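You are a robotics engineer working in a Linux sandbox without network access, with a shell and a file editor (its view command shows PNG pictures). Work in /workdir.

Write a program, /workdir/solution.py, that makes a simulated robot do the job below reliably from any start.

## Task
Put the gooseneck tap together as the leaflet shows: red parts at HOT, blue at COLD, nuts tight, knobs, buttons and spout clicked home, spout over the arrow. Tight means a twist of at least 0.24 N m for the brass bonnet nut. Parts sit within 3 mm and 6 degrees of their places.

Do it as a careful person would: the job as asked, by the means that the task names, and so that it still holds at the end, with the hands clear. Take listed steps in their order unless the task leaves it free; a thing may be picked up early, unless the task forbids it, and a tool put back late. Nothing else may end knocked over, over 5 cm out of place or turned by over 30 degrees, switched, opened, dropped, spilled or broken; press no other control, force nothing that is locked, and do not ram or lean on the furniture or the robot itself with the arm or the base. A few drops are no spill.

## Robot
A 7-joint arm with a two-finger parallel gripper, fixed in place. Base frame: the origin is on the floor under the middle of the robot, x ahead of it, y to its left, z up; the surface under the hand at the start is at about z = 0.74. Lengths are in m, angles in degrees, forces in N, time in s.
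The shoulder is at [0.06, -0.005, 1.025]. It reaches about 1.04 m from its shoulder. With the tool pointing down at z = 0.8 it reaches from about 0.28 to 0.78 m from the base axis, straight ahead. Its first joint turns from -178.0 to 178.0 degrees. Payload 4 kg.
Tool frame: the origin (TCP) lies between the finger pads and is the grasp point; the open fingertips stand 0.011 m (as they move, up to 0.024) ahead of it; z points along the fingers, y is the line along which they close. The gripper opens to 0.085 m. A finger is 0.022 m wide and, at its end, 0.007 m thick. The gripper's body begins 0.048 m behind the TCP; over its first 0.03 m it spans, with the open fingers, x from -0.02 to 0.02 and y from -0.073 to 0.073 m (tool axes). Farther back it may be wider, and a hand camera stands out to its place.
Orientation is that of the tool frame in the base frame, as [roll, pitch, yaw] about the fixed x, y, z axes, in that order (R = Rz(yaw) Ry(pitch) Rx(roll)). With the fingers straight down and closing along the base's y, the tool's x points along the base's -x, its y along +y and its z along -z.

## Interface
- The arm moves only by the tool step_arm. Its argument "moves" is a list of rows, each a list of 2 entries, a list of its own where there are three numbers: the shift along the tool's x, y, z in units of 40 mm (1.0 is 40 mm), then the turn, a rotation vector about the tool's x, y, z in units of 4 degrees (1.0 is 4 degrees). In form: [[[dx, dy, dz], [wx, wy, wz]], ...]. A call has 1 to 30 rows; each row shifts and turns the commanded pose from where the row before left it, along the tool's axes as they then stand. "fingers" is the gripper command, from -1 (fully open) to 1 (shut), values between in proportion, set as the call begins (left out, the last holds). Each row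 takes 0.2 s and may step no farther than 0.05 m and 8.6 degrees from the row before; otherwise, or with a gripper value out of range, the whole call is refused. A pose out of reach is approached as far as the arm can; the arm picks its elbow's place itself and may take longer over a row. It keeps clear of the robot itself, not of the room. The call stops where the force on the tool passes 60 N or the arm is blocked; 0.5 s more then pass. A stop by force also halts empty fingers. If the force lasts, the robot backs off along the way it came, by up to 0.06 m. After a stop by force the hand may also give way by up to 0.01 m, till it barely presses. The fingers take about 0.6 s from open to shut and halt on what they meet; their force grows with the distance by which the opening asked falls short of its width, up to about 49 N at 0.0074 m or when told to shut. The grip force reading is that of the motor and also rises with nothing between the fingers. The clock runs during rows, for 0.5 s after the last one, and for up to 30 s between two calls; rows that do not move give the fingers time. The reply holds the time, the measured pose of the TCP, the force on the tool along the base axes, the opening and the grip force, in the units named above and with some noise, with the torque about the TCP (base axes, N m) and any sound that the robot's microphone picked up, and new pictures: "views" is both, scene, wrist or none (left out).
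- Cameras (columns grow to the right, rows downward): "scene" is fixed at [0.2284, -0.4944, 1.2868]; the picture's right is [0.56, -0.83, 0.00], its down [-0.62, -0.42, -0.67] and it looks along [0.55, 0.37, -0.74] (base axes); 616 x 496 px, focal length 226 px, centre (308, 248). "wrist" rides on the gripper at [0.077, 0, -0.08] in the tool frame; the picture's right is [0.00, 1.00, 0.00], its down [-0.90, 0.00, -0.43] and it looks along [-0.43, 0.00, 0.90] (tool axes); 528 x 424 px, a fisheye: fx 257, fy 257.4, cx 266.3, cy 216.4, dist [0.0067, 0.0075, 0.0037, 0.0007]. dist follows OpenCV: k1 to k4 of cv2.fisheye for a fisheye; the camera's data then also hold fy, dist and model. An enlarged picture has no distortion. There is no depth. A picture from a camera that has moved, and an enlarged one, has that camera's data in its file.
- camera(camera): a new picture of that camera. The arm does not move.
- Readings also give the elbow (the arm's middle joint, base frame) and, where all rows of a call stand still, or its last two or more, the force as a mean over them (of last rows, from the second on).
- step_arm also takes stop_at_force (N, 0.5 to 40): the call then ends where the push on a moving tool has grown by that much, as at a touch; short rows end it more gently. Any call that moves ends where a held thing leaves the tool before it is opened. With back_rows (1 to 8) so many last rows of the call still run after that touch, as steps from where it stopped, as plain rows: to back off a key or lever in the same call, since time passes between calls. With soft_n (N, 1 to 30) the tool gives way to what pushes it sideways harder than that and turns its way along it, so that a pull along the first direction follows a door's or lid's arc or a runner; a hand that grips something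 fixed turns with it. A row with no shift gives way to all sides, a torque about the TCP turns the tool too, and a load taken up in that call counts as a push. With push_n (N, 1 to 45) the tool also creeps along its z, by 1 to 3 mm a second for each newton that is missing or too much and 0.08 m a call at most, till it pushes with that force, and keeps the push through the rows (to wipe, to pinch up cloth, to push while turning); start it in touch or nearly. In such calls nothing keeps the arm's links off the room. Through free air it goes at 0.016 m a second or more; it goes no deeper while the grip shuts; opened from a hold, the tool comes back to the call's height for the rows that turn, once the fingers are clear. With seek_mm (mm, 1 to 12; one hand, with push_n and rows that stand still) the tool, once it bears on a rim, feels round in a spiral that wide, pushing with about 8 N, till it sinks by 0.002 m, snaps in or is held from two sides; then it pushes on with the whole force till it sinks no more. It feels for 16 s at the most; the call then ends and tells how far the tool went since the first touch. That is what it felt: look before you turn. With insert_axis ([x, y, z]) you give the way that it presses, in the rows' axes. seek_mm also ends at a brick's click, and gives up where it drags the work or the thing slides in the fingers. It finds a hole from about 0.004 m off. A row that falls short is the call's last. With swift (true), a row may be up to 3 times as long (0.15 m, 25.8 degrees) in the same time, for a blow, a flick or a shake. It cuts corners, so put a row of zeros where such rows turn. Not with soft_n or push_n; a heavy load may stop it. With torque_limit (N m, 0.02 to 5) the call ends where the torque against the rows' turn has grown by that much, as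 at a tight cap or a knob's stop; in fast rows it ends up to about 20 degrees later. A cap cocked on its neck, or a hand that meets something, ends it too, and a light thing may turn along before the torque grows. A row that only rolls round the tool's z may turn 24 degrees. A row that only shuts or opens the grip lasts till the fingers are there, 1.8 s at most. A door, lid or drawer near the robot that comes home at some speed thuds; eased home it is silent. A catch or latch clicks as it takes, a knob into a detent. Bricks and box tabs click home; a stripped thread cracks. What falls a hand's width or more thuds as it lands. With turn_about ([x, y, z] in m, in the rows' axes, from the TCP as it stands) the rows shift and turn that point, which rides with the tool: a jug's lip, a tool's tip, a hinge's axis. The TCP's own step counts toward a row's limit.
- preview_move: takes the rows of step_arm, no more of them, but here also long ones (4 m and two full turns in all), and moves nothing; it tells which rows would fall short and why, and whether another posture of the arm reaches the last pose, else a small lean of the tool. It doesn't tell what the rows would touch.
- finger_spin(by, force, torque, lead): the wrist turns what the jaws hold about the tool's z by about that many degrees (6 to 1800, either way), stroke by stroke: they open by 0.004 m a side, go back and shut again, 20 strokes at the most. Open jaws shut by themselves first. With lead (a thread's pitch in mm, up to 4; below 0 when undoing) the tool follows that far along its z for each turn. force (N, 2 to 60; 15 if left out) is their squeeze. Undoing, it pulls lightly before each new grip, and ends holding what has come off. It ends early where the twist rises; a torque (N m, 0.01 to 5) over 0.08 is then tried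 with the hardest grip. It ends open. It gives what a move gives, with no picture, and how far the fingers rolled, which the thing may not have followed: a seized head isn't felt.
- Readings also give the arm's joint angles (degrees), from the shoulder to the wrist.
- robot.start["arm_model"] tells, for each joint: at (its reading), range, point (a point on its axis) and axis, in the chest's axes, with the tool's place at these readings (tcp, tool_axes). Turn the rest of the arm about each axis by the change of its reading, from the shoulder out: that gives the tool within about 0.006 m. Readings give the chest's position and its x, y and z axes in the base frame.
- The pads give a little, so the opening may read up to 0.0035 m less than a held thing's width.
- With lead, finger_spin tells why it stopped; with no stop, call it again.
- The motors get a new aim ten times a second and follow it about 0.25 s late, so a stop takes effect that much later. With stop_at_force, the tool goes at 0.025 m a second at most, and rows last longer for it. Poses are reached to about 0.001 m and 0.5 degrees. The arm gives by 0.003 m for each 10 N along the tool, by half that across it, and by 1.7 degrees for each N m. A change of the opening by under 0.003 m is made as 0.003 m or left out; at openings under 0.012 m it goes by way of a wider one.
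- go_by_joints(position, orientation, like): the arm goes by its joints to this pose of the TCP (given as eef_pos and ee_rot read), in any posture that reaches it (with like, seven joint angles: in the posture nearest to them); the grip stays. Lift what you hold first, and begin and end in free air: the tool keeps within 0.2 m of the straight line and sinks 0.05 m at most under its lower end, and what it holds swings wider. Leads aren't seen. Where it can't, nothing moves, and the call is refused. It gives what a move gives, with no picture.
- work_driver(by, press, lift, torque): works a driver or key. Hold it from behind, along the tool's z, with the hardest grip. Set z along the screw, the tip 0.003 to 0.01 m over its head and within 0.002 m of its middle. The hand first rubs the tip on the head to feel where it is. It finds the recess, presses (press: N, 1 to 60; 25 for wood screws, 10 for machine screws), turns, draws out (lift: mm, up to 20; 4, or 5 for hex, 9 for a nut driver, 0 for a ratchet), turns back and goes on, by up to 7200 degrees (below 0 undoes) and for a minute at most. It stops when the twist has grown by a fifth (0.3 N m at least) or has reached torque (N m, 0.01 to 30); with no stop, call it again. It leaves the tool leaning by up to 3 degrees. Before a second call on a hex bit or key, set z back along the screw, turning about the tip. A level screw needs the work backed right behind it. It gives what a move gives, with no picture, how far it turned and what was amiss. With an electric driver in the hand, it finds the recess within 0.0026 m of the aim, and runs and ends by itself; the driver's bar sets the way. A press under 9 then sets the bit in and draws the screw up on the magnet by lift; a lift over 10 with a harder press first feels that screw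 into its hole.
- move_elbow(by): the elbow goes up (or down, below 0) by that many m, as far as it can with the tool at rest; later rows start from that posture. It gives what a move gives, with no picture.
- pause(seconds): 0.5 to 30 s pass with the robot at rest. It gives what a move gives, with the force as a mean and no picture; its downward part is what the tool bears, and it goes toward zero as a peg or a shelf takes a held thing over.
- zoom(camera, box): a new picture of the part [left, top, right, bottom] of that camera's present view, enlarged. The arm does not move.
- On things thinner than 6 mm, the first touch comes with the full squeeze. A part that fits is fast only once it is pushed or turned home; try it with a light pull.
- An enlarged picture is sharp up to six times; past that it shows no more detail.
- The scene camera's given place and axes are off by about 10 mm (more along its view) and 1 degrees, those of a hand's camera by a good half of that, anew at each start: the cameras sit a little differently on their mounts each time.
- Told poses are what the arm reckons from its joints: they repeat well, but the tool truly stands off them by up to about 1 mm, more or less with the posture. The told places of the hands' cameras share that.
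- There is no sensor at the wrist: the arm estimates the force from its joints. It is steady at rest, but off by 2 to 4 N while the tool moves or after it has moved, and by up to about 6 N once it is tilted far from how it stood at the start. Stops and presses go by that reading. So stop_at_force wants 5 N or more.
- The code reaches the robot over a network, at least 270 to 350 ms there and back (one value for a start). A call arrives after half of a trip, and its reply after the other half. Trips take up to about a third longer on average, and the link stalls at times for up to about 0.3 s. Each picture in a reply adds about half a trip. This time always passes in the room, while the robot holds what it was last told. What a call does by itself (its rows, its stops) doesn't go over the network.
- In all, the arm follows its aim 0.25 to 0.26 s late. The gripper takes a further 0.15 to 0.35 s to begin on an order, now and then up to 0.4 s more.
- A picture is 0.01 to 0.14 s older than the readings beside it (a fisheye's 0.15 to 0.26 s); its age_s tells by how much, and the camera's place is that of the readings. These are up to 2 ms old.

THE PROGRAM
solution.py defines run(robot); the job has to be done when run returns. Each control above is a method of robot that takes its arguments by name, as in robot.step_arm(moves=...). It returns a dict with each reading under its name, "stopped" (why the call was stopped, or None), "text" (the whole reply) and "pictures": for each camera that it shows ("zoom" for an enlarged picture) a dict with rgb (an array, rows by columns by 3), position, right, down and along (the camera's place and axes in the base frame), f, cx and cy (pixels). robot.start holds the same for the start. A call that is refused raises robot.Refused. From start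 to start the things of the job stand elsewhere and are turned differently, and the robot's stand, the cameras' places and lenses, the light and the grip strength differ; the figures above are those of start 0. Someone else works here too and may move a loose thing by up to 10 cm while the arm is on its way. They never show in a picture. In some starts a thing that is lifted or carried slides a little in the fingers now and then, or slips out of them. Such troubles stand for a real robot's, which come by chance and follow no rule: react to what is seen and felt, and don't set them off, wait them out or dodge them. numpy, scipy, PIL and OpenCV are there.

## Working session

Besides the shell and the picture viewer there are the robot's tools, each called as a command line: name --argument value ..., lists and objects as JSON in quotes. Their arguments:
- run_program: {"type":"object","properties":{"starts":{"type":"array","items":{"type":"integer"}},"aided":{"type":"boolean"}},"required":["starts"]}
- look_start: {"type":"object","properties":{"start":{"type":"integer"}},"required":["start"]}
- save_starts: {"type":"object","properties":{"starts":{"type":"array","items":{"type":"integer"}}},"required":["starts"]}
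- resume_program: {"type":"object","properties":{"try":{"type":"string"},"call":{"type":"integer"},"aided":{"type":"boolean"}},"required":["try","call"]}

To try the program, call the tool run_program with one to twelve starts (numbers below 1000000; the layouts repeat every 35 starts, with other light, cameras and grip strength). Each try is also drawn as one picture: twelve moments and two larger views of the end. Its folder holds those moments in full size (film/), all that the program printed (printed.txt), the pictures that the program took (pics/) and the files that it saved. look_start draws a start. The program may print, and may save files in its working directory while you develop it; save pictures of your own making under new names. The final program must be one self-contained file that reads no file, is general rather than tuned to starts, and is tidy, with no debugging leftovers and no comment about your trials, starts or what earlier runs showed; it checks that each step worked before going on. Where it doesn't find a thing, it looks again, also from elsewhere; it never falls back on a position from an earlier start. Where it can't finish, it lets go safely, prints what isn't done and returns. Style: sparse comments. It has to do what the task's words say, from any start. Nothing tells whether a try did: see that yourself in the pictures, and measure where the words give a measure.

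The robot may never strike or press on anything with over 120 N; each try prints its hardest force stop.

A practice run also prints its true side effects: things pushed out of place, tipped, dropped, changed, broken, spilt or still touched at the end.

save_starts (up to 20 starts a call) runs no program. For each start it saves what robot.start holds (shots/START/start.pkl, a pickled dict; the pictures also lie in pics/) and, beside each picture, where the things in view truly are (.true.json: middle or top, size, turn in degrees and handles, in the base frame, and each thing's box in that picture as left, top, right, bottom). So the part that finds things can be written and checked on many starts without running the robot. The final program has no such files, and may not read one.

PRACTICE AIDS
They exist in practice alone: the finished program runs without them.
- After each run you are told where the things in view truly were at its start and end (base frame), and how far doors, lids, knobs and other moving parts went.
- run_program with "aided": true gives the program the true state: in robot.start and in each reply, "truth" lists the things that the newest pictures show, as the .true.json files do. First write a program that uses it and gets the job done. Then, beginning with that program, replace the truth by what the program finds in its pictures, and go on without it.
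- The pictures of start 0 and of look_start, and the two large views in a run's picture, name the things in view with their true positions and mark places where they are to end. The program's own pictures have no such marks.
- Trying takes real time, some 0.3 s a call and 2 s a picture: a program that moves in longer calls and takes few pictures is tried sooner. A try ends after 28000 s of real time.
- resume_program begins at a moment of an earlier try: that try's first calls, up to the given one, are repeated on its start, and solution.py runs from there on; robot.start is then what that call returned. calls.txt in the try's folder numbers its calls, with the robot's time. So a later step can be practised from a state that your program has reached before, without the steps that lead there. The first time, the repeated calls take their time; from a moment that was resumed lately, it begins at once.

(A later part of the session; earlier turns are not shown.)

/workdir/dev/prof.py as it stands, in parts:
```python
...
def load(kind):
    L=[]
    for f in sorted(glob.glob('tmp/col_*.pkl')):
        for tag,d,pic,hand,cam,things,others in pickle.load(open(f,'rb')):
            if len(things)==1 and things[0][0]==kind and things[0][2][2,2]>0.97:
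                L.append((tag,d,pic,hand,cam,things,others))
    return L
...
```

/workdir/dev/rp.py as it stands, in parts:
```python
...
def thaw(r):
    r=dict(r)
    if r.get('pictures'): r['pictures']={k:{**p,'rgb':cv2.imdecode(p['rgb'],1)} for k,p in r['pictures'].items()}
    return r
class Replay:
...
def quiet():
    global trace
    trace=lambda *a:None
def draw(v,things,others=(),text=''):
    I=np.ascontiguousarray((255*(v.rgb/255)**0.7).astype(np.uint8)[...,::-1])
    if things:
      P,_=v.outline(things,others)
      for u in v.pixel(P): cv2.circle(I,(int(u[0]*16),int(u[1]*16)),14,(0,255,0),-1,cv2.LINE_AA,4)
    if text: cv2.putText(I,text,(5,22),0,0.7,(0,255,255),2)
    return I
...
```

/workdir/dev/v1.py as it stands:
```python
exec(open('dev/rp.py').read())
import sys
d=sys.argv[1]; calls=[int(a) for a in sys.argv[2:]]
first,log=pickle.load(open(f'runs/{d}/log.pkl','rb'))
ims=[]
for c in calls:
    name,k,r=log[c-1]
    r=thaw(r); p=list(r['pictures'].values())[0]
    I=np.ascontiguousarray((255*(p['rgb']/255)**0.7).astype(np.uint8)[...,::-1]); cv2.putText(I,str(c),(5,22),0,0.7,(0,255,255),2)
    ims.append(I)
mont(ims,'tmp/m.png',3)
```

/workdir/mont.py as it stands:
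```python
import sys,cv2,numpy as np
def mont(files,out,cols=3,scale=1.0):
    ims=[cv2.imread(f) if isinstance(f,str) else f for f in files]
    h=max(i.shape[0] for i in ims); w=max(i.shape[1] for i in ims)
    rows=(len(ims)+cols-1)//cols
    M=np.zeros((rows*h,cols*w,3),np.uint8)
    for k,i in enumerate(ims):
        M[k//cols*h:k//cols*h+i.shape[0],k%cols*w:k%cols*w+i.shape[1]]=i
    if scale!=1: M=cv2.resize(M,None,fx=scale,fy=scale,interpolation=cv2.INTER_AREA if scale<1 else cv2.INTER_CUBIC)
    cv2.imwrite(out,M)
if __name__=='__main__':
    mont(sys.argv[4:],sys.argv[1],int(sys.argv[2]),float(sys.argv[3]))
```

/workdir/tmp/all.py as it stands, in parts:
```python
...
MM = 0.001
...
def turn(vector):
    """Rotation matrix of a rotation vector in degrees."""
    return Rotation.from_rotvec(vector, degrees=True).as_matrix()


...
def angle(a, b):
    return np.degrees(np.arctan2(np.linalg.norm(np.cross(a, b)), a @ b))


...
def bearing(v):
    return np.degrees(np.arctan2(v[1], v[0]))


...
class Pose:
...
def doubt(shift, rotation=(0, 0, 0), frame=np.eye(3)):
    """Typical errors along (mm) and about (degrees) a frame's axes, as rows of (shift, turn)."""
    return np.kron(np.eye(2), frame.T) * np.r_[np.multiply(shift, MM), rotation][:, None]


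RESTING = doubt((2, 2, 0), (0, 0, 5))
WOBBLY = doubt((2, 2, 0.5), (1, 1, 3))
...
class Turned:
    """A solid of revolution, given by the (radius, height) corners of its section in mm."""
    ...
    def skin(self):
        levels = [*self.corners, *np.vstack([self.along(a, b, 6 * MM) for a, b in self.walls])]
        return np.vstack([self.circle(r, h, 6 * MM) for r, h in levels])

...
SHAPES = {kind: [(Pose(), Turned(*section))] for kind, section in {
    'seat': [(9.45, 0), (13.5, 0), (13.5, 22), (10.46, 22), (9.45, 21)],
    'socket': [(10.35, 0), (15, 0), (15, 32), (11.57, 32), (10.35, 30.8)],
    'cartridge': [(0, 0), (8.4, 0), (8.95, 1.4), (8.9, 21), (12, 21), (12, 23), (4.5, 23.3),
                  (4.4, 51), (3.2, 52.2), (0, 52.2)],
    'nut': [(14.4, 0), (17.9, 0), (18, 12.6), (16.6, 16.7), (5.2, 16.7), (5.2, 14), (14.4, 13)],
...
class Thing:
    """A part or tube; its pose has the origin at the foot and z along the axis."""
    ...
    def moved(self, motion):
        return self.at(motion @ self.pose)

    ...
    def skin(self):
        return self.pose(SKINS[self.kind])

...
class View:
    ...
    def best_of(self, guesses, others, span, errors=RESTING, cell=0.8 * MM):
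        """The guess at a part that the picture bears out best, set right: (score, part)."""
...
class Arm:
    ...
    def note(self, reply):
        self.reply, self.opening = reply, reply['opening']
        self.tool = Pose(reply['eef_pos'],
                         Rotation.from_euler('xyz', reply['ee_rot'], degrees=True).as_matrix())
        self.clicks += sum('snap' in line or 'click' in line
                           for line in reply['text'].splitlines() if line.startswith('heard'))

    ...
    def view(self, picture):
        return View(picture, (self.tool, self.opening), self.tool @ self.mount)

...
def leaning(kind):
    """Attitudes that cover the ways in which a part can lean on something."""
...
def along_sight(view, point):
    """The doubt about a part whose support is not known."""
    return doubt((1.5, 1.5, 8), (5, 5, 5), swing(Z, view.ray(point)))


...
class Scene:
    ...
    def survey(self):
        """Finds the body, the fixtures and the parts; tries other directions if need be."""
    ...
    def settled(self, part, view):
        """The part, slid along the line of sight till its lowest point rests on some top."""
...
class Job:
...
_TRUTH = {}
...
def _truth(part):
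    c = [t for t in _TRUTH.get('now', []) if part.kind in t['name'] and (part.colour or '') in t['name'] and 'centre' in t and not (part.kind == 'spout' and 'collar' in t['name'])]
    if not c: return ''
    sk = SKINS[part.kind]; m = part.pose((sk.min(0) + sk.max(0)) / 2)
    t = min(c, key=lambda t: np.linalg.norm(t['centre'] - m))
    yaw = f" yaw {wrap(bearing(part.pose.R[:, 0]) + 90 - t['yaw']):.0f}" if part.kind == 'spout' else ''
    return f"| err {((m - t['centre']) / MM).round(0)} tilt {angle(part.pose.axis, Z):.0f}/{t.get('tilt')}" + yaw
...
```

View /workdir/tmp/m.png

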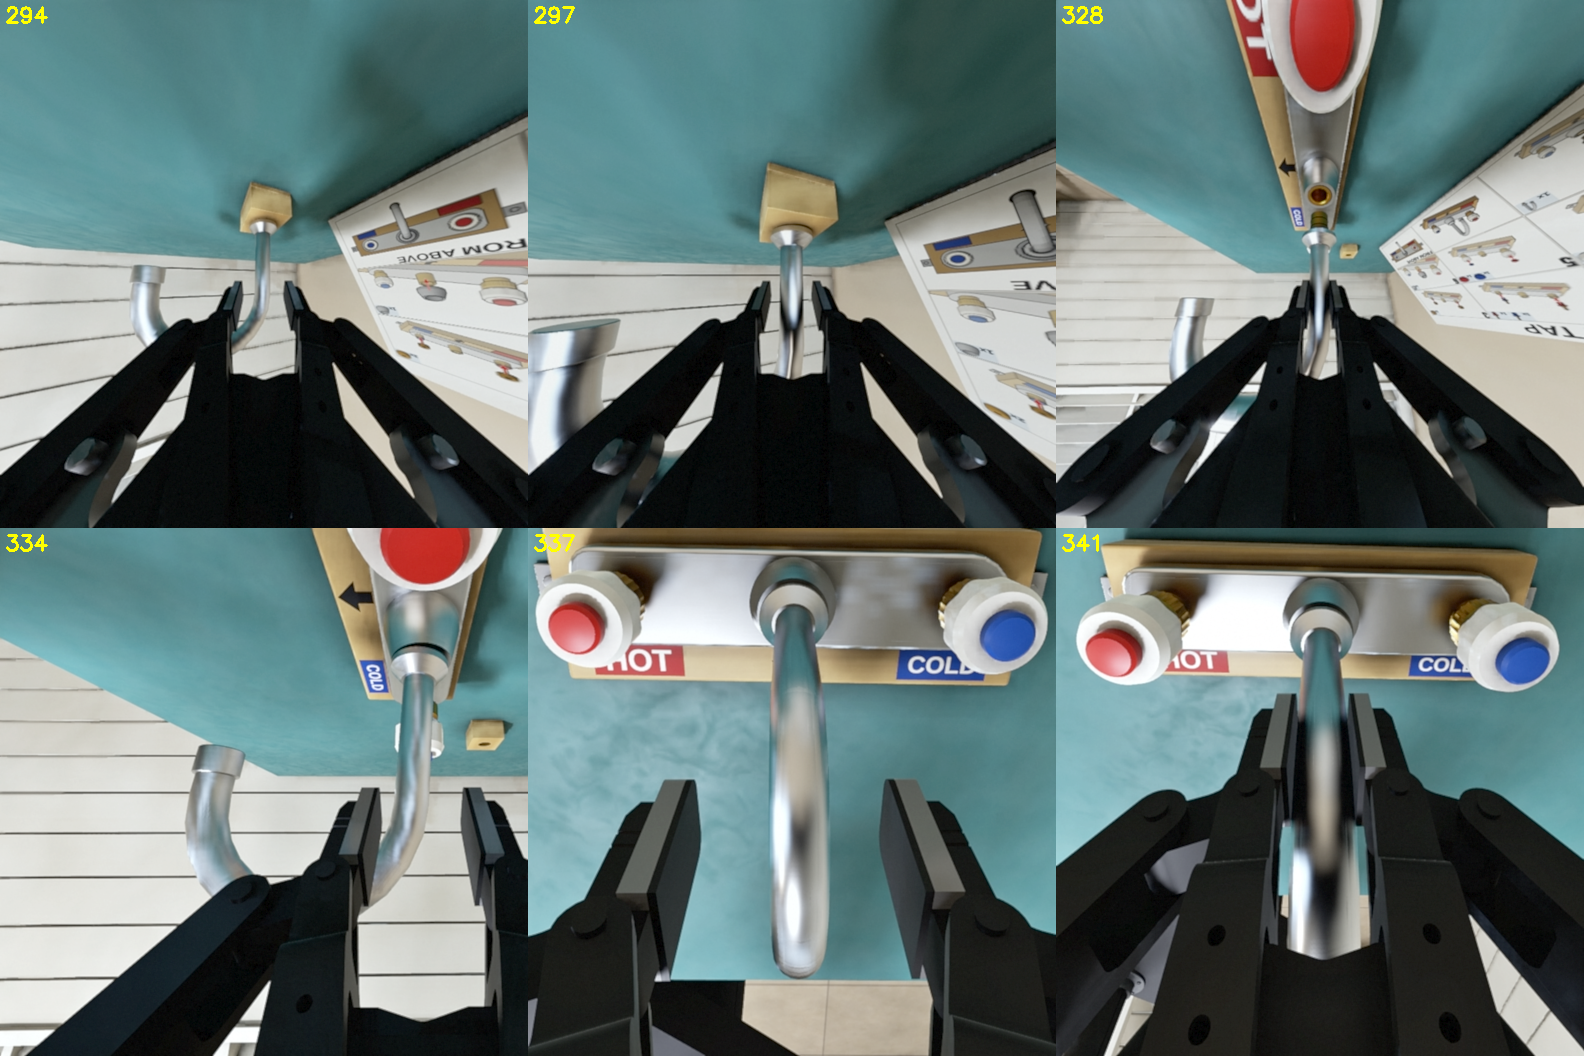

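```bash
cd /workdir && python3 - <<'E'
import pickle
first,log=pickle.load(open('runs/021_start19/log.pkl','rb'))
for c in (299,300,301,429,430,431,435,436):
    n,k,r=log[c-1]
    print(c,n,{a:(b if a!='moves' else len(b)) for a,b in k.items()}); print('   ',r['text'].replace('\n',' | ')[:600])
E
```

```text
299 step_arm {'moves': 1, 'fingers': 1.0}
    clock: 887.2 | eef_pos: [0.8971, 0.2599, 0.8337] | ee_rot: [177.3, 56.5, 152.4] | wrist_force: [1.1, 1.4, -1.8] | mean force: [0.53, 0.24, -1.91] | wrist_torque: [-0.19, -0.44, -0.04] | opening: 0.0184 | gripper_force: 50.2 | joint angles: [35.5, 77.6, 17.0, 33.7, 44.5, 46.1, 92.3] | elbow: [0.3982, 0.234, 1.1129] | joints allow a turn about the tool's z of: [290.0, -80.0] | chest position: [0.0001, 0.0001, 1.0247] | chest axes: [[1.0, 0.0, 0.0], [0.0, 1.0, -0.0001], [0.0, 0.0001, 1.0]]
300 step_arm {'moves': 6}
    clock: 889.7 | eef_pos: [0.8955, 0.2614, 0.8367] | ee_rot: [179.2, 55.6, 154.3] | wrist_force: [1.8, 0.3, -2.3] | wrist_torque: [0.04, -0.65, 0.11] | opening: 0.0184 | gripper_force: 50.5 | joint angles: [35.0, 77.5, 15.6, 32.4, 43.9, 47.7, 95.2] | elbow: [0.4002, 0.2311, 1.114] | joints allow a turn about the tool's z of: [290.0, -80.0] | chest position: [0.0001, 0.0001, 1.0247] | chest axes: [[1.0, 0.0, 0.0], [0.0, 1.0, 0.0], [0.0, 0.0, 1.0]] | stops so far: 1 | stopped in row 6: the arm was blocked; the commanded pose is now the measured one
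301 step_arm {'moves': 3}
    clock: 893.4 | eef_pos: [0.8952, 0.2617, 0.8977] | ee_rot: [179.9, 55.5, 154.8] | wrist_force: [-1.2, -0.9, -2.7] | wrist_torque: [-0.09, -0.34, 0.06] | opening: 0.0184 | gripper_force: 50.4 | joint angles: [34.5, 73.0, 13.7, 31.0, 42.7, 51.7, 100.9] | elbow: [0.395, 0.223, 1.146] | joints allow a turn about the tool's z of: [290.0, -70.0] | chest position: [0.0002, 0.0001, 1.0247] | chest axes: [[1.0, 0.0, -0.0001], [0.0, 1.0, 0.0], [0.0001, 0.0, 1.0]] | stops so far: 1
429 step_arm {'moves': 1, 'fingers': 1.0}
    clock: 1145.0 | eef_pos: [0.609, 0.393, 0.8829] | ee_rot: [-179.9, 46.7, -60.0] | wrist_force: [-1.0, -0.8, 0.6] | mean force: [-0.28, -1.54, 0.48] | wrist_torque: [0.03, 0.03, -0.25] | opening: 0.0187 | gripper_force: 50.3 | joint angles: [12.9, 68.3, -12.9, 38.8, -33.8, 85.0, -72.3] | elbow: [0.4419, 0.0821, 1.1811] | joints allow a turn about the tool's z of: [110.0, -270.0] | chest position: [-0.0, -0.0001, 1.0249] | chest axes: [[1.0, 0.0, 0.0], [0.0, 1.0, 0.0], [0.0, 0.0, 1.0]] | stops so far: 3
430 step_arm {'moves': 6}
    clock: 1147.6 | eef_pos: [0.6091, 0.393, 0.8833] | ee_rot: [178.9, 47.3, -61.9] | wrist_force: [-2.4, -0.3, 0.5] | wrist_torque: [0.15, -0.8, -0.56] | opening: 0.0187 | gripper_force: 51.0 | joint angles: [12.6, 68.4, -13.0, 39.1, -34.3, 84.8, -73.2] | elbow: [0.442, 0.08, 1.1811] | joints allow a turn about the tool's z of: [100.0, -270.0] | chest position: [-0.0, -0.0001, 1.0249] | chest axes: [[1.0, 0.0, 0.0], [0.0, 1.0, 0.0], [0.0, 0.0, 1.0]] | stops so far: 4 | stopped in row 6: the arm was blocked; the commanded pose is now the measured one
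431 step_arm {'moves': 3}
    clock: 1151.2 | eef_pos: [0.6092, 0.393, 0.8843] | ee_rot: [177.1, 47.8, -63.9] | wrist_force: [-4.1, -1.5, -0.4] | wrist_torque: [0.58, -1.17, 0.01] | opening: 0.0194 | gripper_force: 50.8 | joint angles: [12.6, 68.9, -13.1, 38.2, -34.6, 85.7, -74.7] | elbow: [0.4441, 0.08, 1.178] | joints allow a turn about the tool's z of: [100.0, -270.0] | chest position: [-0.0001, -0.0001, 1.0249] | chest axes: [[1.0, 0.0, 0.0001], [0.0, 1.0, 0.0], [-0.0001, 0.0, 1.0]] | stops so far: 5 | stopped in row 3: the arm was blocked; the commanded pose is now the measured one
435 step_arm {'moves': 3}
    clock: 1165.5 | eef_pos: [0.61, 0.3932, 0.8899] | ee_rot: [160.4, 50.0, -77.0] | wrist_force: [-26.3, -15.7, -4.9] | wrist_torque: [0.7, -1.48, -0.56] | opening: 0.0252 | gripper_force: 50.1 | joint angles: [14.6, 81.7, -14.1, 10.8, -36.5, 104.9, -91.1] | elbow: [0.4641, 0.1, 1.0869] | joints allow a turn about the tool's z of: [80.0, -270.0] | chest position: [-0.0006, -0.0003, 1.0247] | chest axes: [[1.0, 0.0, 0.0006], [0.0, 1.0, 0.0003], [-0.0006, -0.0003, 1.0]] | stops so far: 9 | stopped in row 3: the arm was blocked; the commanded pose is now the measured one
436 step_arm {'moves': 3}
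    clock: 1169.0 | eef_pos: [0.6098, 0.3933, 0.8909] | ee_rot: [159.8, 51.1, -79.7] | wrist_force: [-13.6, -8.1, -4.9] | wrist_torque: [0.59, -1.52, -0.6] | opening: 0.0252 | gripper_force: 50.6 | joint angles: [12.9, 77.7, -14.9, 21.1, -36.6, 98.9, -88.6] | elbow: [0.4621, 0.0859, 1.1161] | joints allow a turn about the tool's z of: [80.0, -270.0] | chest position: [-0.0003, -0.0001, 1.0247] | chest axes: [[1.0, 0.0001, 0.0003], [-0.0001, 1.0, 0.0001], [-0.0003, -0.0001, 1.0]] | stops so far: 10 | stopped in row 3: the arm was blocked; the commanded pose is now the measured one
```

```bash
cd /workdir && python3 - <<'E'
import pickle
def show(d,rng):
    first,log=pickle.load(open(f'runs/{d}/log.pkl','rb'))
    for c in rng:
        n,k,r=log[c-1]
        if n=='zoom': continue
        print(c,{a:(b if a!='moves' else len(b)) for a,b in k.items()},r['eef_pos'],r['ee_rot'],r['wrist_force'],r['opening'],[l for l in r['text'].splitlines() if l.startswith(('heard','stopped'))])
show('021_start19',range(338,365)); print()
show('021_start3',range(322,342))
E
grep -h "pick spout" -A8 runs/020_start*/trace.txt | grep -E "pick|revisit|gripped|stopped" | cut -c1-150
```

```text
338 {'moves': 1} [0.6017, 0.3912, 0.9955] [-179.9, 0.2, 45.9] [-2.4, -0.4, -0.1] 0.0446 []
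339 {'moves': 17, 'stop_at_force': 9} [0.6077, 0.3957, 0.9243] [-179.9, 0.2, 46.4] [-1.7, -1.7, -0.5] 0.0446 []
340 {'moves': 1, 'fingers': 1.0} [0.6081, 0.3958, 0.9255] [179.8, -0.4, 46.4] [-2.8, -1.4, 0.1] 0.0187 []
342 {'moves': 3} [0.6081, 0.3963, 0.9253] [179.9, -0.3, 52.8] [0.0, 0.5, -0.8] 0.0187 []
344 {'moves': 3} [0.6083, 0.3961, 0.9253] [179.9, -0.3, 51.3] [1.6, 1.1, -0.8] 0.0187 []
346 {'moves': 5, 'stop_at_force': 7} [0.6083, 0.3961, 0.9254] [180.0, -0.3, 51.3] [-1.0, -0.7, -0.2] 0.0187 ["stopped in row 5: the force on the tool changed by as much as was asked; the commanded pose now lies on the row's line, as far along as the tool got"]
347 {'moves': 4} [0.6083, 0.3962, 0.9251] [179.9, -0.2, 51.3] [-1.4, -0.9, 3.3] 0.0187 []
348 {'moves': 4} [0.6083, 0.3961, 0.925] [180.0, -0.3, 51.3] [-0.6, 0.0, 8.2] 0.0187 []
349 {'moves': 4} [0.6082, 0.3963, 0.925] [179.9, -0.5, 51.4] [-0.7, -1.0, 12.5] 0.0187 []
350 {'moves': 4} [0.608, 0.3964, 0.9248] [179.8, -0.6, 51.3] [-1.6, -1.5, 16.0] 0.0187 []
351 {'moves': 4} [0.6099, 0.3988, 0.9238] [179.8, -1.4, 51.5] [2.2, 3.3, 18.4] 0.0187 ['heard: snap']
352 {'moves': 5} [0.611, 0.3998, 0.9237] [179.9, -0.7, 51.4] [-1.8, -0.2, -1.4] 0.0187 []
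353 {'moves': 1, 'fingers': -0.0588235294117645} [0.6101, 0.3986, 0.9246] [179.7, -0.2, 50.9] [-2.7, -0.5, -0.5] 0.0454 []
354 {'moves': 9} [0.5988, 0.3909, 0.9994] [179.7, -0.2, 50.9] [0.6, -0.8, 0.0] 0.0454 []
357 {'moves': 4, 'fingers': -0.0588235294117645} [0.6003, 0.39, 0.9997] [-179.8, -0.1, 50.9] [-1.1, 0.4, 0.2] 0.0454 []
359 {'moves': 1} [0.6022, 0.3909, 0.9945] [-179.9, 0.3, 50.9] [-2.0, 0.7, 0.1] 0.0454 []
360 {'moves': 17, 'stop_at_force': 9} [0.6071, 0.3961, 0.9239] [-179.9, 0.3, 50.9] [-1.7, -0.8, 0.3] 0.0454 []
361 {'moves': 1, 'fingers': 1.0} [0.6072, 0.3957, 0.9245] [-180.0, 0.0, 50.9] [-2.7, 0.2, -0.5] 0.0187 []
362 {'moves': 13} [0.6073, 0.3959, 0.9245] [-179.9, 0.7, 50.9] [0.0, 2.7, -14.4] 0.0187 []
363 {'moves': 13, 'stop_at_force': 7} [0.6072, 0.3958, 0.9245] [-180.0, 0.3, 50.9] [-1.9, 1.1, -0.6] 0.0187 []

323 {'moves': 1} [0.6109, 0.1503, 0.9956] [-180.0, 0.0, 7.0] [-2.6, -1.2, 1.7] 0.0452 []
324 {'moves': 16, 'stop_at_force': 9} [0.6104, 0.1506, 0.926] [180.0, 0.0, 6.5] [-1.3, -0.2, 3.2] 0.0452 []
325 {'moves': 1, 'fingers': 1.0} [0.6106, 0.1502, 0.9263] [180.0, 0.0, 6.5] [-1.2, -1.2, 3.4] 0.0188 []
326 {'moves': 13} [0.6108, 0.1506, 0.9445] [180.0, -0.1, 6.5] [-2.0, 0.0, -1.9] 0.0188 ['heard: pop']
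327 {'moves': 13, 'stop_at_force': 7} [0.6107, 0.1504, 0.9274] [-179.9, 0.0, 6.5] [-1.1, -1.6, 3.6] 0.0188 []
329 {'moves': 4} [0.6107, 0.1502, 0.9274] [-179.9, -0.1, -2.6] [-1.1, -1.3, 4.6] 0.0188 []
331 {'moves': 4} [0.6108, 0.1502, 0.9273] [-179.9, 0.1, 5.5] [-0.9, -2.1, 6.4] 0.0188 []
333 {'moves': 5, 'stop_at_force': 7} [0.6111, 0.1503, 0.9274] [-179.9, 0.2, 5.6] [-1.0, -1.5, 1.5] 0.0188 ["stopped in row 5: the force on the tool changed by as much as was asked; the commanded pose now lies on the row's line, as far along as the tool got"]
334 {'moves': 4} [0.6113, 0.1506, 0.9273] [-179.9, 0.2, 5.6] [-2.8, -1.6, 7.6] 0.0188 []
335 {'moves': 4} [0.6116, 0.1507, 0.9272] [180.0, 0.1, 5.6] [-3.4, -2.3, 13.4] 0.0188 []
336 {'moves': 4} [0.6114, 0.1507, 0.9272] [180.0, 0.0, 5.6] [-3.8, -2.6, 17.5] 0.0188 []
337 {'moves': 4} [0.6115, 0.1507, 0.9271] [180.0, 0.0, 5.6] [-5.0, -3.1, 23.5] 0.0188 []
338 {'moves': 4} [0.6106, 0.1502, 0.9263] [-179.9, -0.4, 5.5] [-8.0, -3.4, 29.6] 0.0188 ['heard: snap']
339 {'moves': 5} [0.6107, 0.1502, 0.9263] [-179.9, -0.2, 5.5] [-1.7, -1.4, -0.8] 0.0188 []
340 {'moves': 1, 'fingers': -0.0588235294117645} [0.6108, 0.15, 0.9274] [-179.9, -0.2, 5.5] [-0.9, -1.1, 0.1] 0.0452 []
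341 {'moves': 9} [0.6103, 0.1502, 1.002] [-179.9, -0.2, 5.5] [-0.4, -0.2, -0.3] 0.0452 []
[239] pick spout [ 0.7221 -0.3987  0.7411] 0.654 cost 5.1 [111.  -1.  47.] None
[244] revisit spout 0.551 [-3.2977 -5.3578  0.    ]
[247] revisit spout 0.643 [ 0.0964 -0.0438  0.    ]
[248] gripped 18.4 [-11.7 76.1 14.2 29.3 34.6 72.2 85.2]
[254]    stopped: stopped in row 10: the force on the tool changed by as much as was asked; the commanded po [0.609 -0.103 0.906] [-1.7 -5.1 -2.2]
[256] pick spout [ 0.7209 -0.1494  0.743 ] 0.882 cost 4.8 [93. -1. 47.] None
[260] revisit spout 0.558 [-1.4921 -2.867   0.    ]
[263] revisit spout 0.576 [ 0.3375 -0.5503  0.    ]
[265] gripped 18.4 [7.3 73.6 6.0 34.8 39.3 87.3 66.1]
[237] pick spout [ 0.4096 -0.6844  0.7432] 1.2 cost 5.9 [118.  -1.  47.] None
[241] revisit spout 0.534 [-6.9652 -1.2698  0.    ]
[244] revisit spout 0.548 [ 0.0901 -0.9705  0.    ]
[246] gripped 18.8 [-43.0 69.8 12.1 44.0 39.9 61.7 82.6]
[252]    stopped: stopped in row 22: the force on the tool changed by as much as was asked; the commanded po [0.538 -0.396 0.884] [-1.4 -2.4 -1.5]
[241] pick spout [ 0.7166 -0.2466  0.7432] 1.0 cost 4.8 [100.  -0.  46.] None
[245] revisit spout 0.502 [ 2.5242 -3.4367  0.    ]
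[248] revisit spout 0.372 [1.5932 2.6684 0.    ]
[253] pick spout [ 0.7202 -0.2508  0.7425] 1.4 cost 4.9 [100.  -2.  47.] None
[256] revisit spout 0.578 [-0.2045 -1.9638  0.    ]
[259] revisit spout 0.572 [ 0.2438 -0.444   0.    ]
[260] gripped 18.4 [-0.4 72.3 7.2 38.1 40.9 79.7 70.2]
[266]    stopped: stopped in row 23: the force on the tool changed by as much as was asked; the commanded po [0.609 0.048 0.883] [1.2 -2.4 2.3]
[370] pick spout [ 0.7169 -0.1507  0.7415] 0.693 cost 4.8 [92. -1. 47.] None
[374] revisit spout 0.527 [ 1.8951 -1.8024  0.    ]
[377] revisit spout 0.504 [-0.0117 -0.4222  0.    ]
[378] gripped 18.4 [6.8 73.4 4.2 35.5 41.1 87.2 65.6]
[236] pick spout [ 0.7697 -0.3987  0.7429] 0.444 cost 6.1 [130.  -0.  47.] None
[241] revisit spout 0.566 [-0.9906 -2.6737  0.    ]
[244] revisit spout 0.504 [ 0.2534 -0.9487  0.    ]
[246] gripped 18.5 [-11.5 73.0 12.8 36.2 37.2 57.5 94.3]
[252]    stopped: stopped in row 22: the force on the tool changed by as much as was asked; the commanded po [0.66 -0.104 0.886] [-2.9 -1.0 1.5]
```

```bash
cd /workdir && python3 dev/v1.py 021_start19 181 184 187 190 196 210; python3 - <<'E'
import pickle
first,log=pickle.load(open('/workdir/runs/021_start19/log.pkl','rb'))
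for c in (181,184,187,190,196):
    print(c,[t for t in log[c-1][2].get('truth',[]) if 'red index' in t['name']])
E
```

```text
181 [{'name': 'red index button', 'centre': [0.327, 0.622, 0.752], 'size': [0.024, 0.024, 0.015], 'yaw': 62.0, 'tilt': 90, 'foot_top_z': [0.738, 0.766]}]
184 [{'name': 'red index button', 'centre': [0.327, 0.622, 0.752], 'size': [0.024, 0.024, 0.015], 'yaw': 62.0, 'tilt': 90, 'foot_top_z': [0.738, 0.766]}]
187 [{'name': 'red index button', 'centre': [0.327, 0.622, 0.752], 'size': [0.024, 0.024, 0.015], 'yaw': 62.0, 'tilt': 90, 'foot_top_z': [0.738, 0.766]}]
190 [{'name': 'red index button', 'centre': [0.327, 0.622, 0.752], 'size': [0.024, 0.024, 0.015], 'yaw': 62.0, 'tilt': 90, 'foot_top_z': [0.738, 0.766]}]
196 [{'name': 'red index button', 'centre': [0.495, 0.449, 0.867], 'size': [0.024, 0.024, 0.015], 'yaw': 141.0, 'tilt': 39, 'foot_top_z': [0.85, 0.883]}]
```

View /workdir/tmp/m.png

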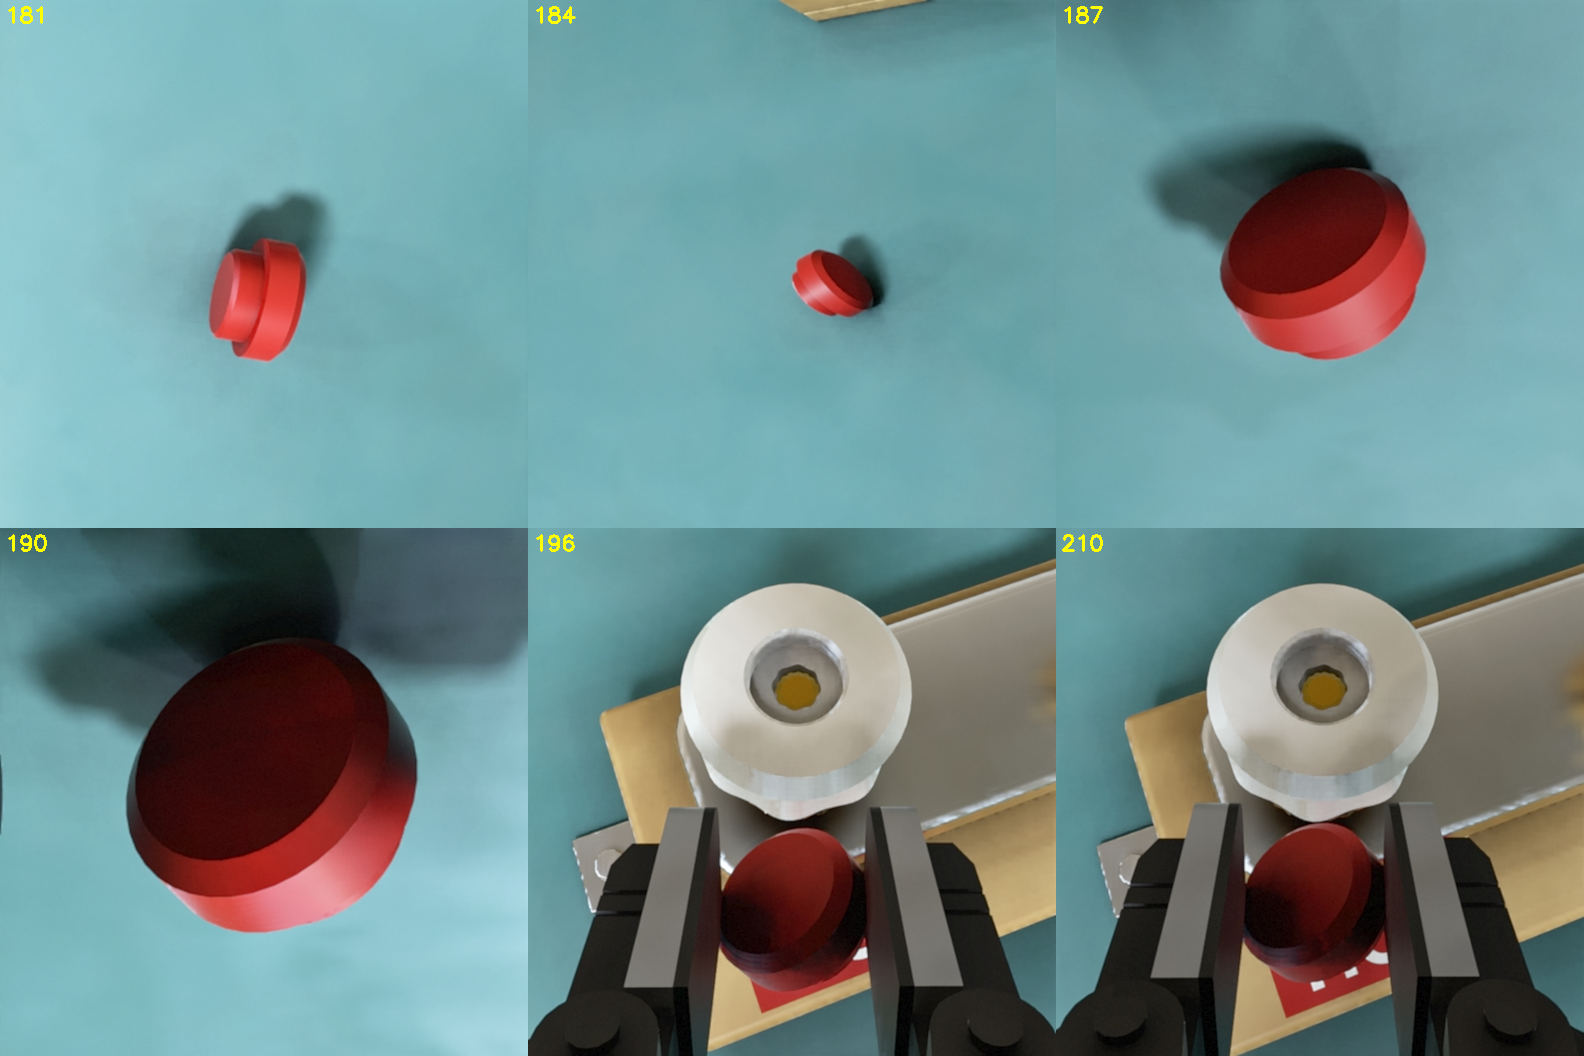

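```bash
cd /workdir && cat > dev/v2.py <<'E'
exec(open('dev/rp.py').read())
rb=Replay('021_start19',180); quiet()
job=Job(rb)
import io,contextlib
try:
    job.scene.survey()
except End as e: print('end',e)
arm=job.arm; sc=job.scene
print(sc.table)
ims=[]
for c in (181,184):
    r=thaw(rb.log[c-1][2]); arm.note(r); v=arm.view(r['pictures']['zoom'])
    place=np.array([0.3265,0.6226,0.7539])
    for Rs,err,cell in (([turn(y*Z)@turn(90*X) for y in range(0,360,12)],RESTING,0.8*MM),(leaning('button'),along_sight(v,place),1.28*MM)):
        parts=[Thing('button',Pose(R=R),'red') for R in Rs]
        parts=[sc.settled(p.moved(Pose(place-p.skin().mean(0))),v) for p in parts]
        s,p=v.best_of(parts,(),0.022,err,cell); print(c,s,p.middle,angle(p.pose.axis,Z),bearing(p.pose.axis))
        ims.append(draw(v,[p],text=f'{s:.2f}'))
print(sc.fixtures[3][[0,-1]], sc.body.p)
mont(ims,'tmp/m.png',4)
E
python3 dev/v2.py
```

```text
0.7388993147621962Traceback (most recent call last):
  File "/workdir/dev/v2.py", line 12, in <module>
    r=thaw(rb.log[c-1][2]); arm.note(r); v=arm.view(r['pictures']['zoom'])
                            ~~~~~~~~^^^
  File "tmp/all.py", line 535, in note
    self.reply, self.opening = reply, reply['opening']
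                                      ~~~~~^^^^^^^^^^^
KeyError: 'opening'
```

View /workdir/tmp/m.png

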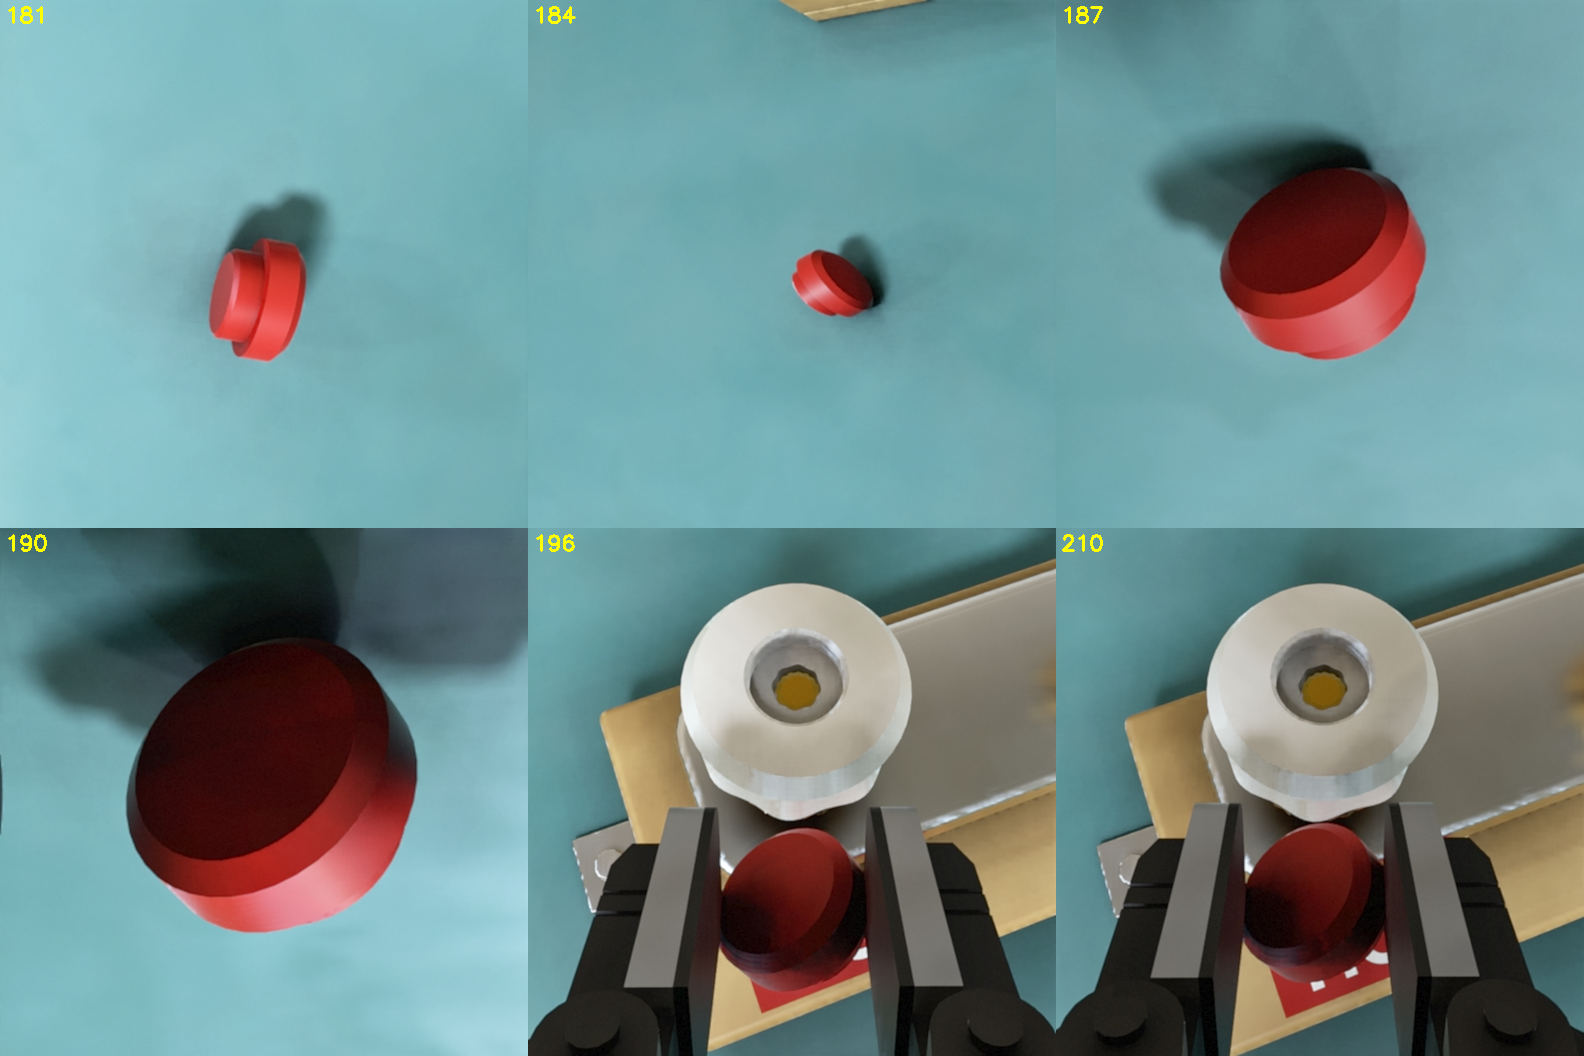

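```bash
cd /workdir && cat >> dev/rp.py <<'E'
def view_at(rb,arm,c):
    for k in range(c-1,-1,-1):
        r=rb.log[k][2]
        if not isinstance(r,str) and 'opening' in r: arm.note(r); break
    p=thaw(rb.log[c-1][2])['pictures']
    return arm.view(p.get('zoom') or p['wrist'])
E
sed -i "s/    r=thaw(rb.log\[c-1\]\[2\]); arm.note(r); v=arm.view(r\['pictures'\]\['zoom'\])/    v=view_at(rb,arm,c)/" dev/v2.py && python3 dev/v2.py
```

```text
0.7388993147621962
181 0.7065894603729248 [0.3264 0.6213 0.7508] 89.99999999999999 -27.955304534306464
181 0.4734729528427124 [0.3247 0.6222 0.7484] 25.13304951252543 -14.645857450995692
184 0.8074928522109985 [0.3264 0.6214 0.7508] 89.99999999999999 -27.028928295826812
184 0.587276816368103 [0.3269 0.6288 0.7401] 31.913630547146806 -116.4225355944385
[[0.4361 0.7248 0.7389]
 [0.4879 0.5872 0.7589]] [0.6075 0.3956 0.7889]
```

View /workdir/tmp/m.png

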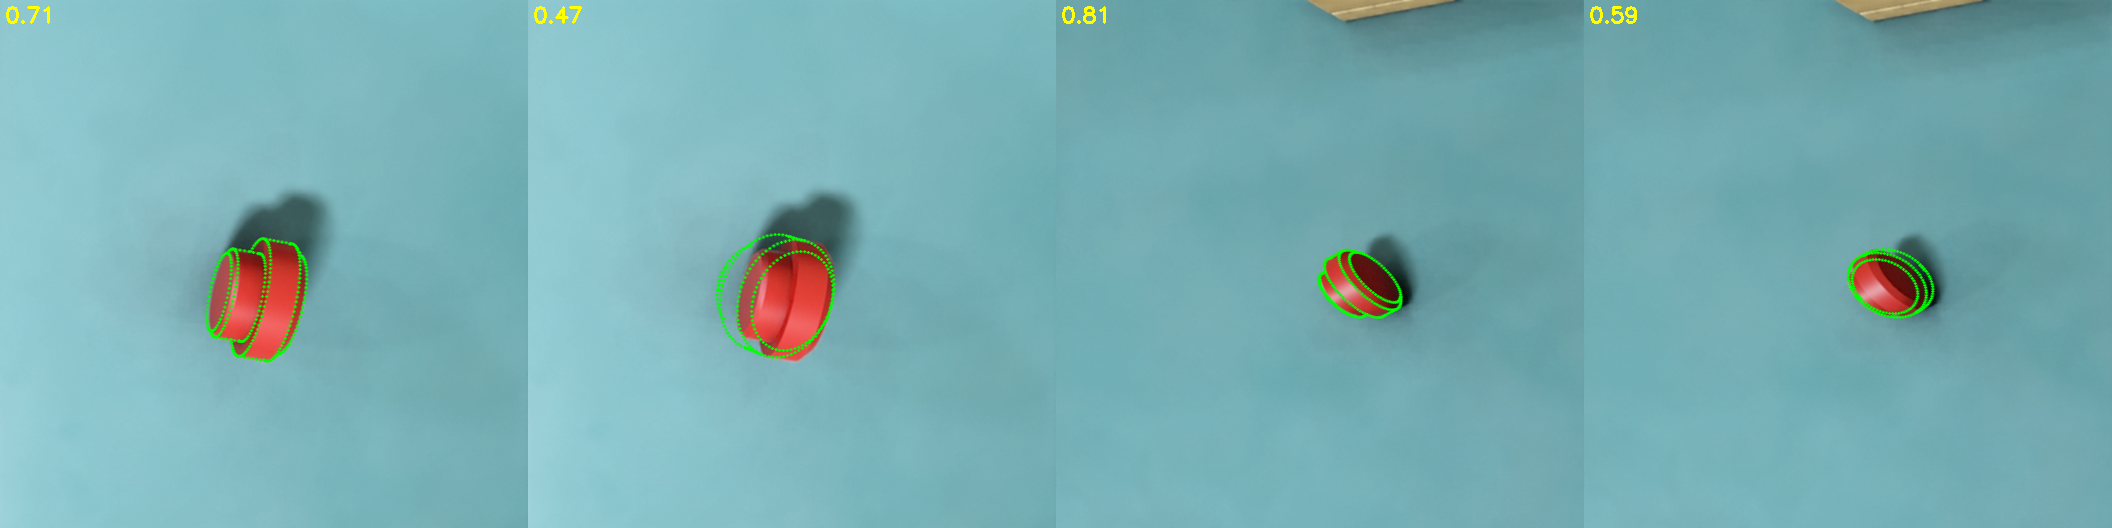

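```bash
cd /workdir && python3 - <<'E'
import pickle,glob,numpy as np,collections
first,log=pickle.load(open('runs/021_start19/log.pkl','rb'))
print([t['name'] for t in first['truth']])
# things that jumped while far from the hand
for f in sorted(glob.glob('runs/02*/log.pkl')):
    first,log=pickle.load(open(f,'rb'))
    last={}
    for i,(n,k,r) in enumerate([(0,0,first)]+log):
        if isinstance(r,str) or not r.get('truth'): continue
        for t in r['truth']:
            if 'centre' not in t: continue
            c=np.array(t['centre']); L=last.setdefault(t['name'],[])
            if c[2]<0.84 and t['tilt']<3 and (c[2]<0.77 or 'goose' in t['name']) and not any(np.linalg.norm(c-o)<0.008 for o,_ in L):
                L.append((c,i))
    print(f[5:16],[(n,[(o[:2].round(2).tolist(),i) for o,i in L]) for n,L in last.items() if len(L)>(2 if ('nut' in n or 'knob' in n) else 1)])
E
ls runs/021_start19; cat runs/021_start19/printed.txt | head -5; sed -n 1,40p runs/021_start19/calls.txt | head -5
```

```text
['red cartridge', 'blue cartridge', 'chrome spout collar', 'brass bonnet nut', 'brass bonnet nut', 'white tap knob', 'white tap knob', 'blue index button', 'gooseneck spout']
020_start1/ []
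020_start19 [('brass bonnet nut', [([0.36, 0.63], 0), ([0.44, 0.37], 0), ([0.36, 0.38], 102), ([0.36, 0.38], 103)])]
020_start3/ []
020_start4/ []
020_start5/ [('brass bonnet nut', [([0.65, 0.31], 0), ([0.46, 0.06], 0), ([0.65, 0.25], 89), ([0.42, -0.03], 115), ([0.42, -0.03], 116)])]
020_start6/ []
020_start7/ [('red cartridge', [([0.55, 0.56], 0), ([0.42, 0.11], 56)]), ('chrome spout collar', [([0.71, 0.05], 0), ([0.71, 0.06], 350)]), ('red index button', [([0.36, 0.56], 0), ([0.49, 0.43], 279), ([0.49, 0.43], 280)])]
020_start8/ []
021_start1/ []
021_start19 [('red index button', [([0.28, 0.66], 5), ([0.38, 0.34], 215)])]
021_start3/ []
021_start8/ []
calls.txt
film
film.png
log.pkl
pics
printed.txt
solution.py
trace.txt
nut: the nut did not go in
button: the part slipped out of the fingers
button: the red button did not go in
button: the red button did not go in
button: the red button has swung in the fingers
1 3.9 s step_arm
2 12.8 s go_by_joints
3 14.0 s step_arm
4 16.7 s step_arm
5 17.2 s camera
```

```bash
cd /workdir && cat > dev/v3.py <<'E'
exec(open('dev/rp.py').read())
SHAPES['stand']=[(Pose(),Turned((10.5,0),(24,0),(24,30),(10.5,30)))]
quiet()
ims=[]
for d,cs in (('021_start19',(294,297)),('021_start1',(238,241)),('021_start8',(274,277)),('021_start3',(277,280))):
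    rb=Replay(d); job=Job(rb); job.scene.survey(); arm=job.arm; sc=job.scene
    sp=[p for p in sc.loose if p.kind=='spout'][0]
    st=Thing('stand',sc.stand+Z*-0.03)
    print(d,sp.pose.p,sc.stand.p,angle(sp.pose.axis,Z))
    for name,oth,err,up in (('old',(),WOBBLY,0),('occl',[st],WOBBLY,0),('occl rest',[st],RESTING,0),('occl rest z',[st],doubt((2,2,1),(0.3,0.3,3)),0)):
        p=sp
        for c,span in zip(cs,(15*MM,5*MM)):
            v=view_at(rb,arm,c); _TRUTH['now']=rb.log[c-1][2].get('truth') or _TRUTH.get('now')
            s,p=v.best_of([p],oth,span,err); print('  ',name,c,round(s,2),_truth(p))
            if name=='occl rest': ims.append(draw(v,[p],oth,f'{s:.2f}'))
mont(ims,'tmp/m.png',4,0.8)
E
python3 dev/v3.py
```

```text
021_start19 [0.898  0.2609 0.7406] [0.89   0.26   0.7689] 0.8668457591433489
   old 294 0.51 | err [ 0. -0. -4.] tilt 2/1 yaw -1
   old 297 0.56 | err [ 0. -1. -3.] tilt 3/1 yaw -0
   occl 294 0.62 | err [ 0. -0. -4.] tilt 2/1 yaw -1
   occl 297 0.69 | err [ 0. -1. -3.] tilt 3/1 yaw -0
   occl rest 294 0.58 | err [ 1. -1. -4.] tilt 1/1 yaw -2
   occl rest 297 0.28 | err [-8. 12. -4.] tilt 1/1 yaw -0
   occl rest z 294 0.62 | err [ 0. -0. -4.] tilt 1/1 yaw -2
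   occl rest z 297 0.66 | err [-0. -1. -2.] tilt 1/1 yaw -1
021_start1 [ 0.7244 -0.3979  0.7419] [ 0.722  -0.392   0.7696] 0.5978441146049203
   old 238 0.57 | err [ 1. -1. -2.] tilt 2/1 yaw -2
   old 241 0.56 | err [ 1. -1. -2.] tilt 1/1 yaw -0
   occl 238 0.66 | err [ 1. -1. -2.] tilt 3/1 yaw -2
   occl 241 0.69 | err [ 1. -1. -1.] tilt 1/1 yaw -0
   occl rest 238 0.62 | err [ 1. -3. -2.] tilt 1/1 yaw 3
   occl rest 241 0.72 | err [ 1. -7. -2.] tilt 1/1 yaw 5
   occl rest z 238 0.68 | err [ 1. -1. -3.] tilt 1/1 yaw -1
   occl rest z 241 0.68 | err [ 1. -1. -1.] tilt 1/1 yaw 0
021_start8 [ 0.772  -0.4005  0.7427] [ 0.766  -0.396   0.7704] 0.9697887677162044
   old 274 0.54 | err [ 0. -1. -1.] tilt 4/1 yaw -3
   old 277 0.48 | err [ 0. -2. -1.] tilt 5/1 yaw -3
   occl 274 0.63 | err [ 0. -2. -1.] tilt 3/1 yaw -2
   occl 277 0.61 | err [ 0. -2. -1.] tilt 4/1 yaw -3
   occl rest 274 0.64 | err [-0. -2. -1.] tilt 1/1 yaw -0
   occl rest 277 0.68 | err [-0. -1. -1.] tilt 1/1 yaw -1
   occl rest z 274 0.65 | err [-0. -1. -1.] tilt 1/1 yaw 0
   occl rest z 277 0.66 | err [-0. -0. -0.] tilt 1/1 yaw -1
021_start3 [ 0.7206 -0.1493  0.7416] [ 0.718  -0.144   0.7697] 0.8387600130048364
   old 277 0.58 | err [ 0. -2. -2.] tilt 2/1 yaw -1
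   old 280 0.59 | err [ 0. -2. -2.] tilt 1/1 yaw -0
   occl 277 0.7 | err [ 0. -2. -2.] tilt 2/1 yaw -1
   occl 280 0.72 | err [ 0. -2. -2.] tilt 1/1 yaw -1
   occl rest 277 0.65 | err [ 0. -5. -2.] tilt 1/1 yaw 1
   occl rest 280 0.74 | err [ 0. -4. -2.] tilt 1/1 yaw -0
   occl rest z 277 0.7 | err [ 0. -2. -2.] tilt 1/1 yaw -1
   occl rest z 280 0.73 | err [ 0. -2. -2.] tilt 1/1 yaw -1
```

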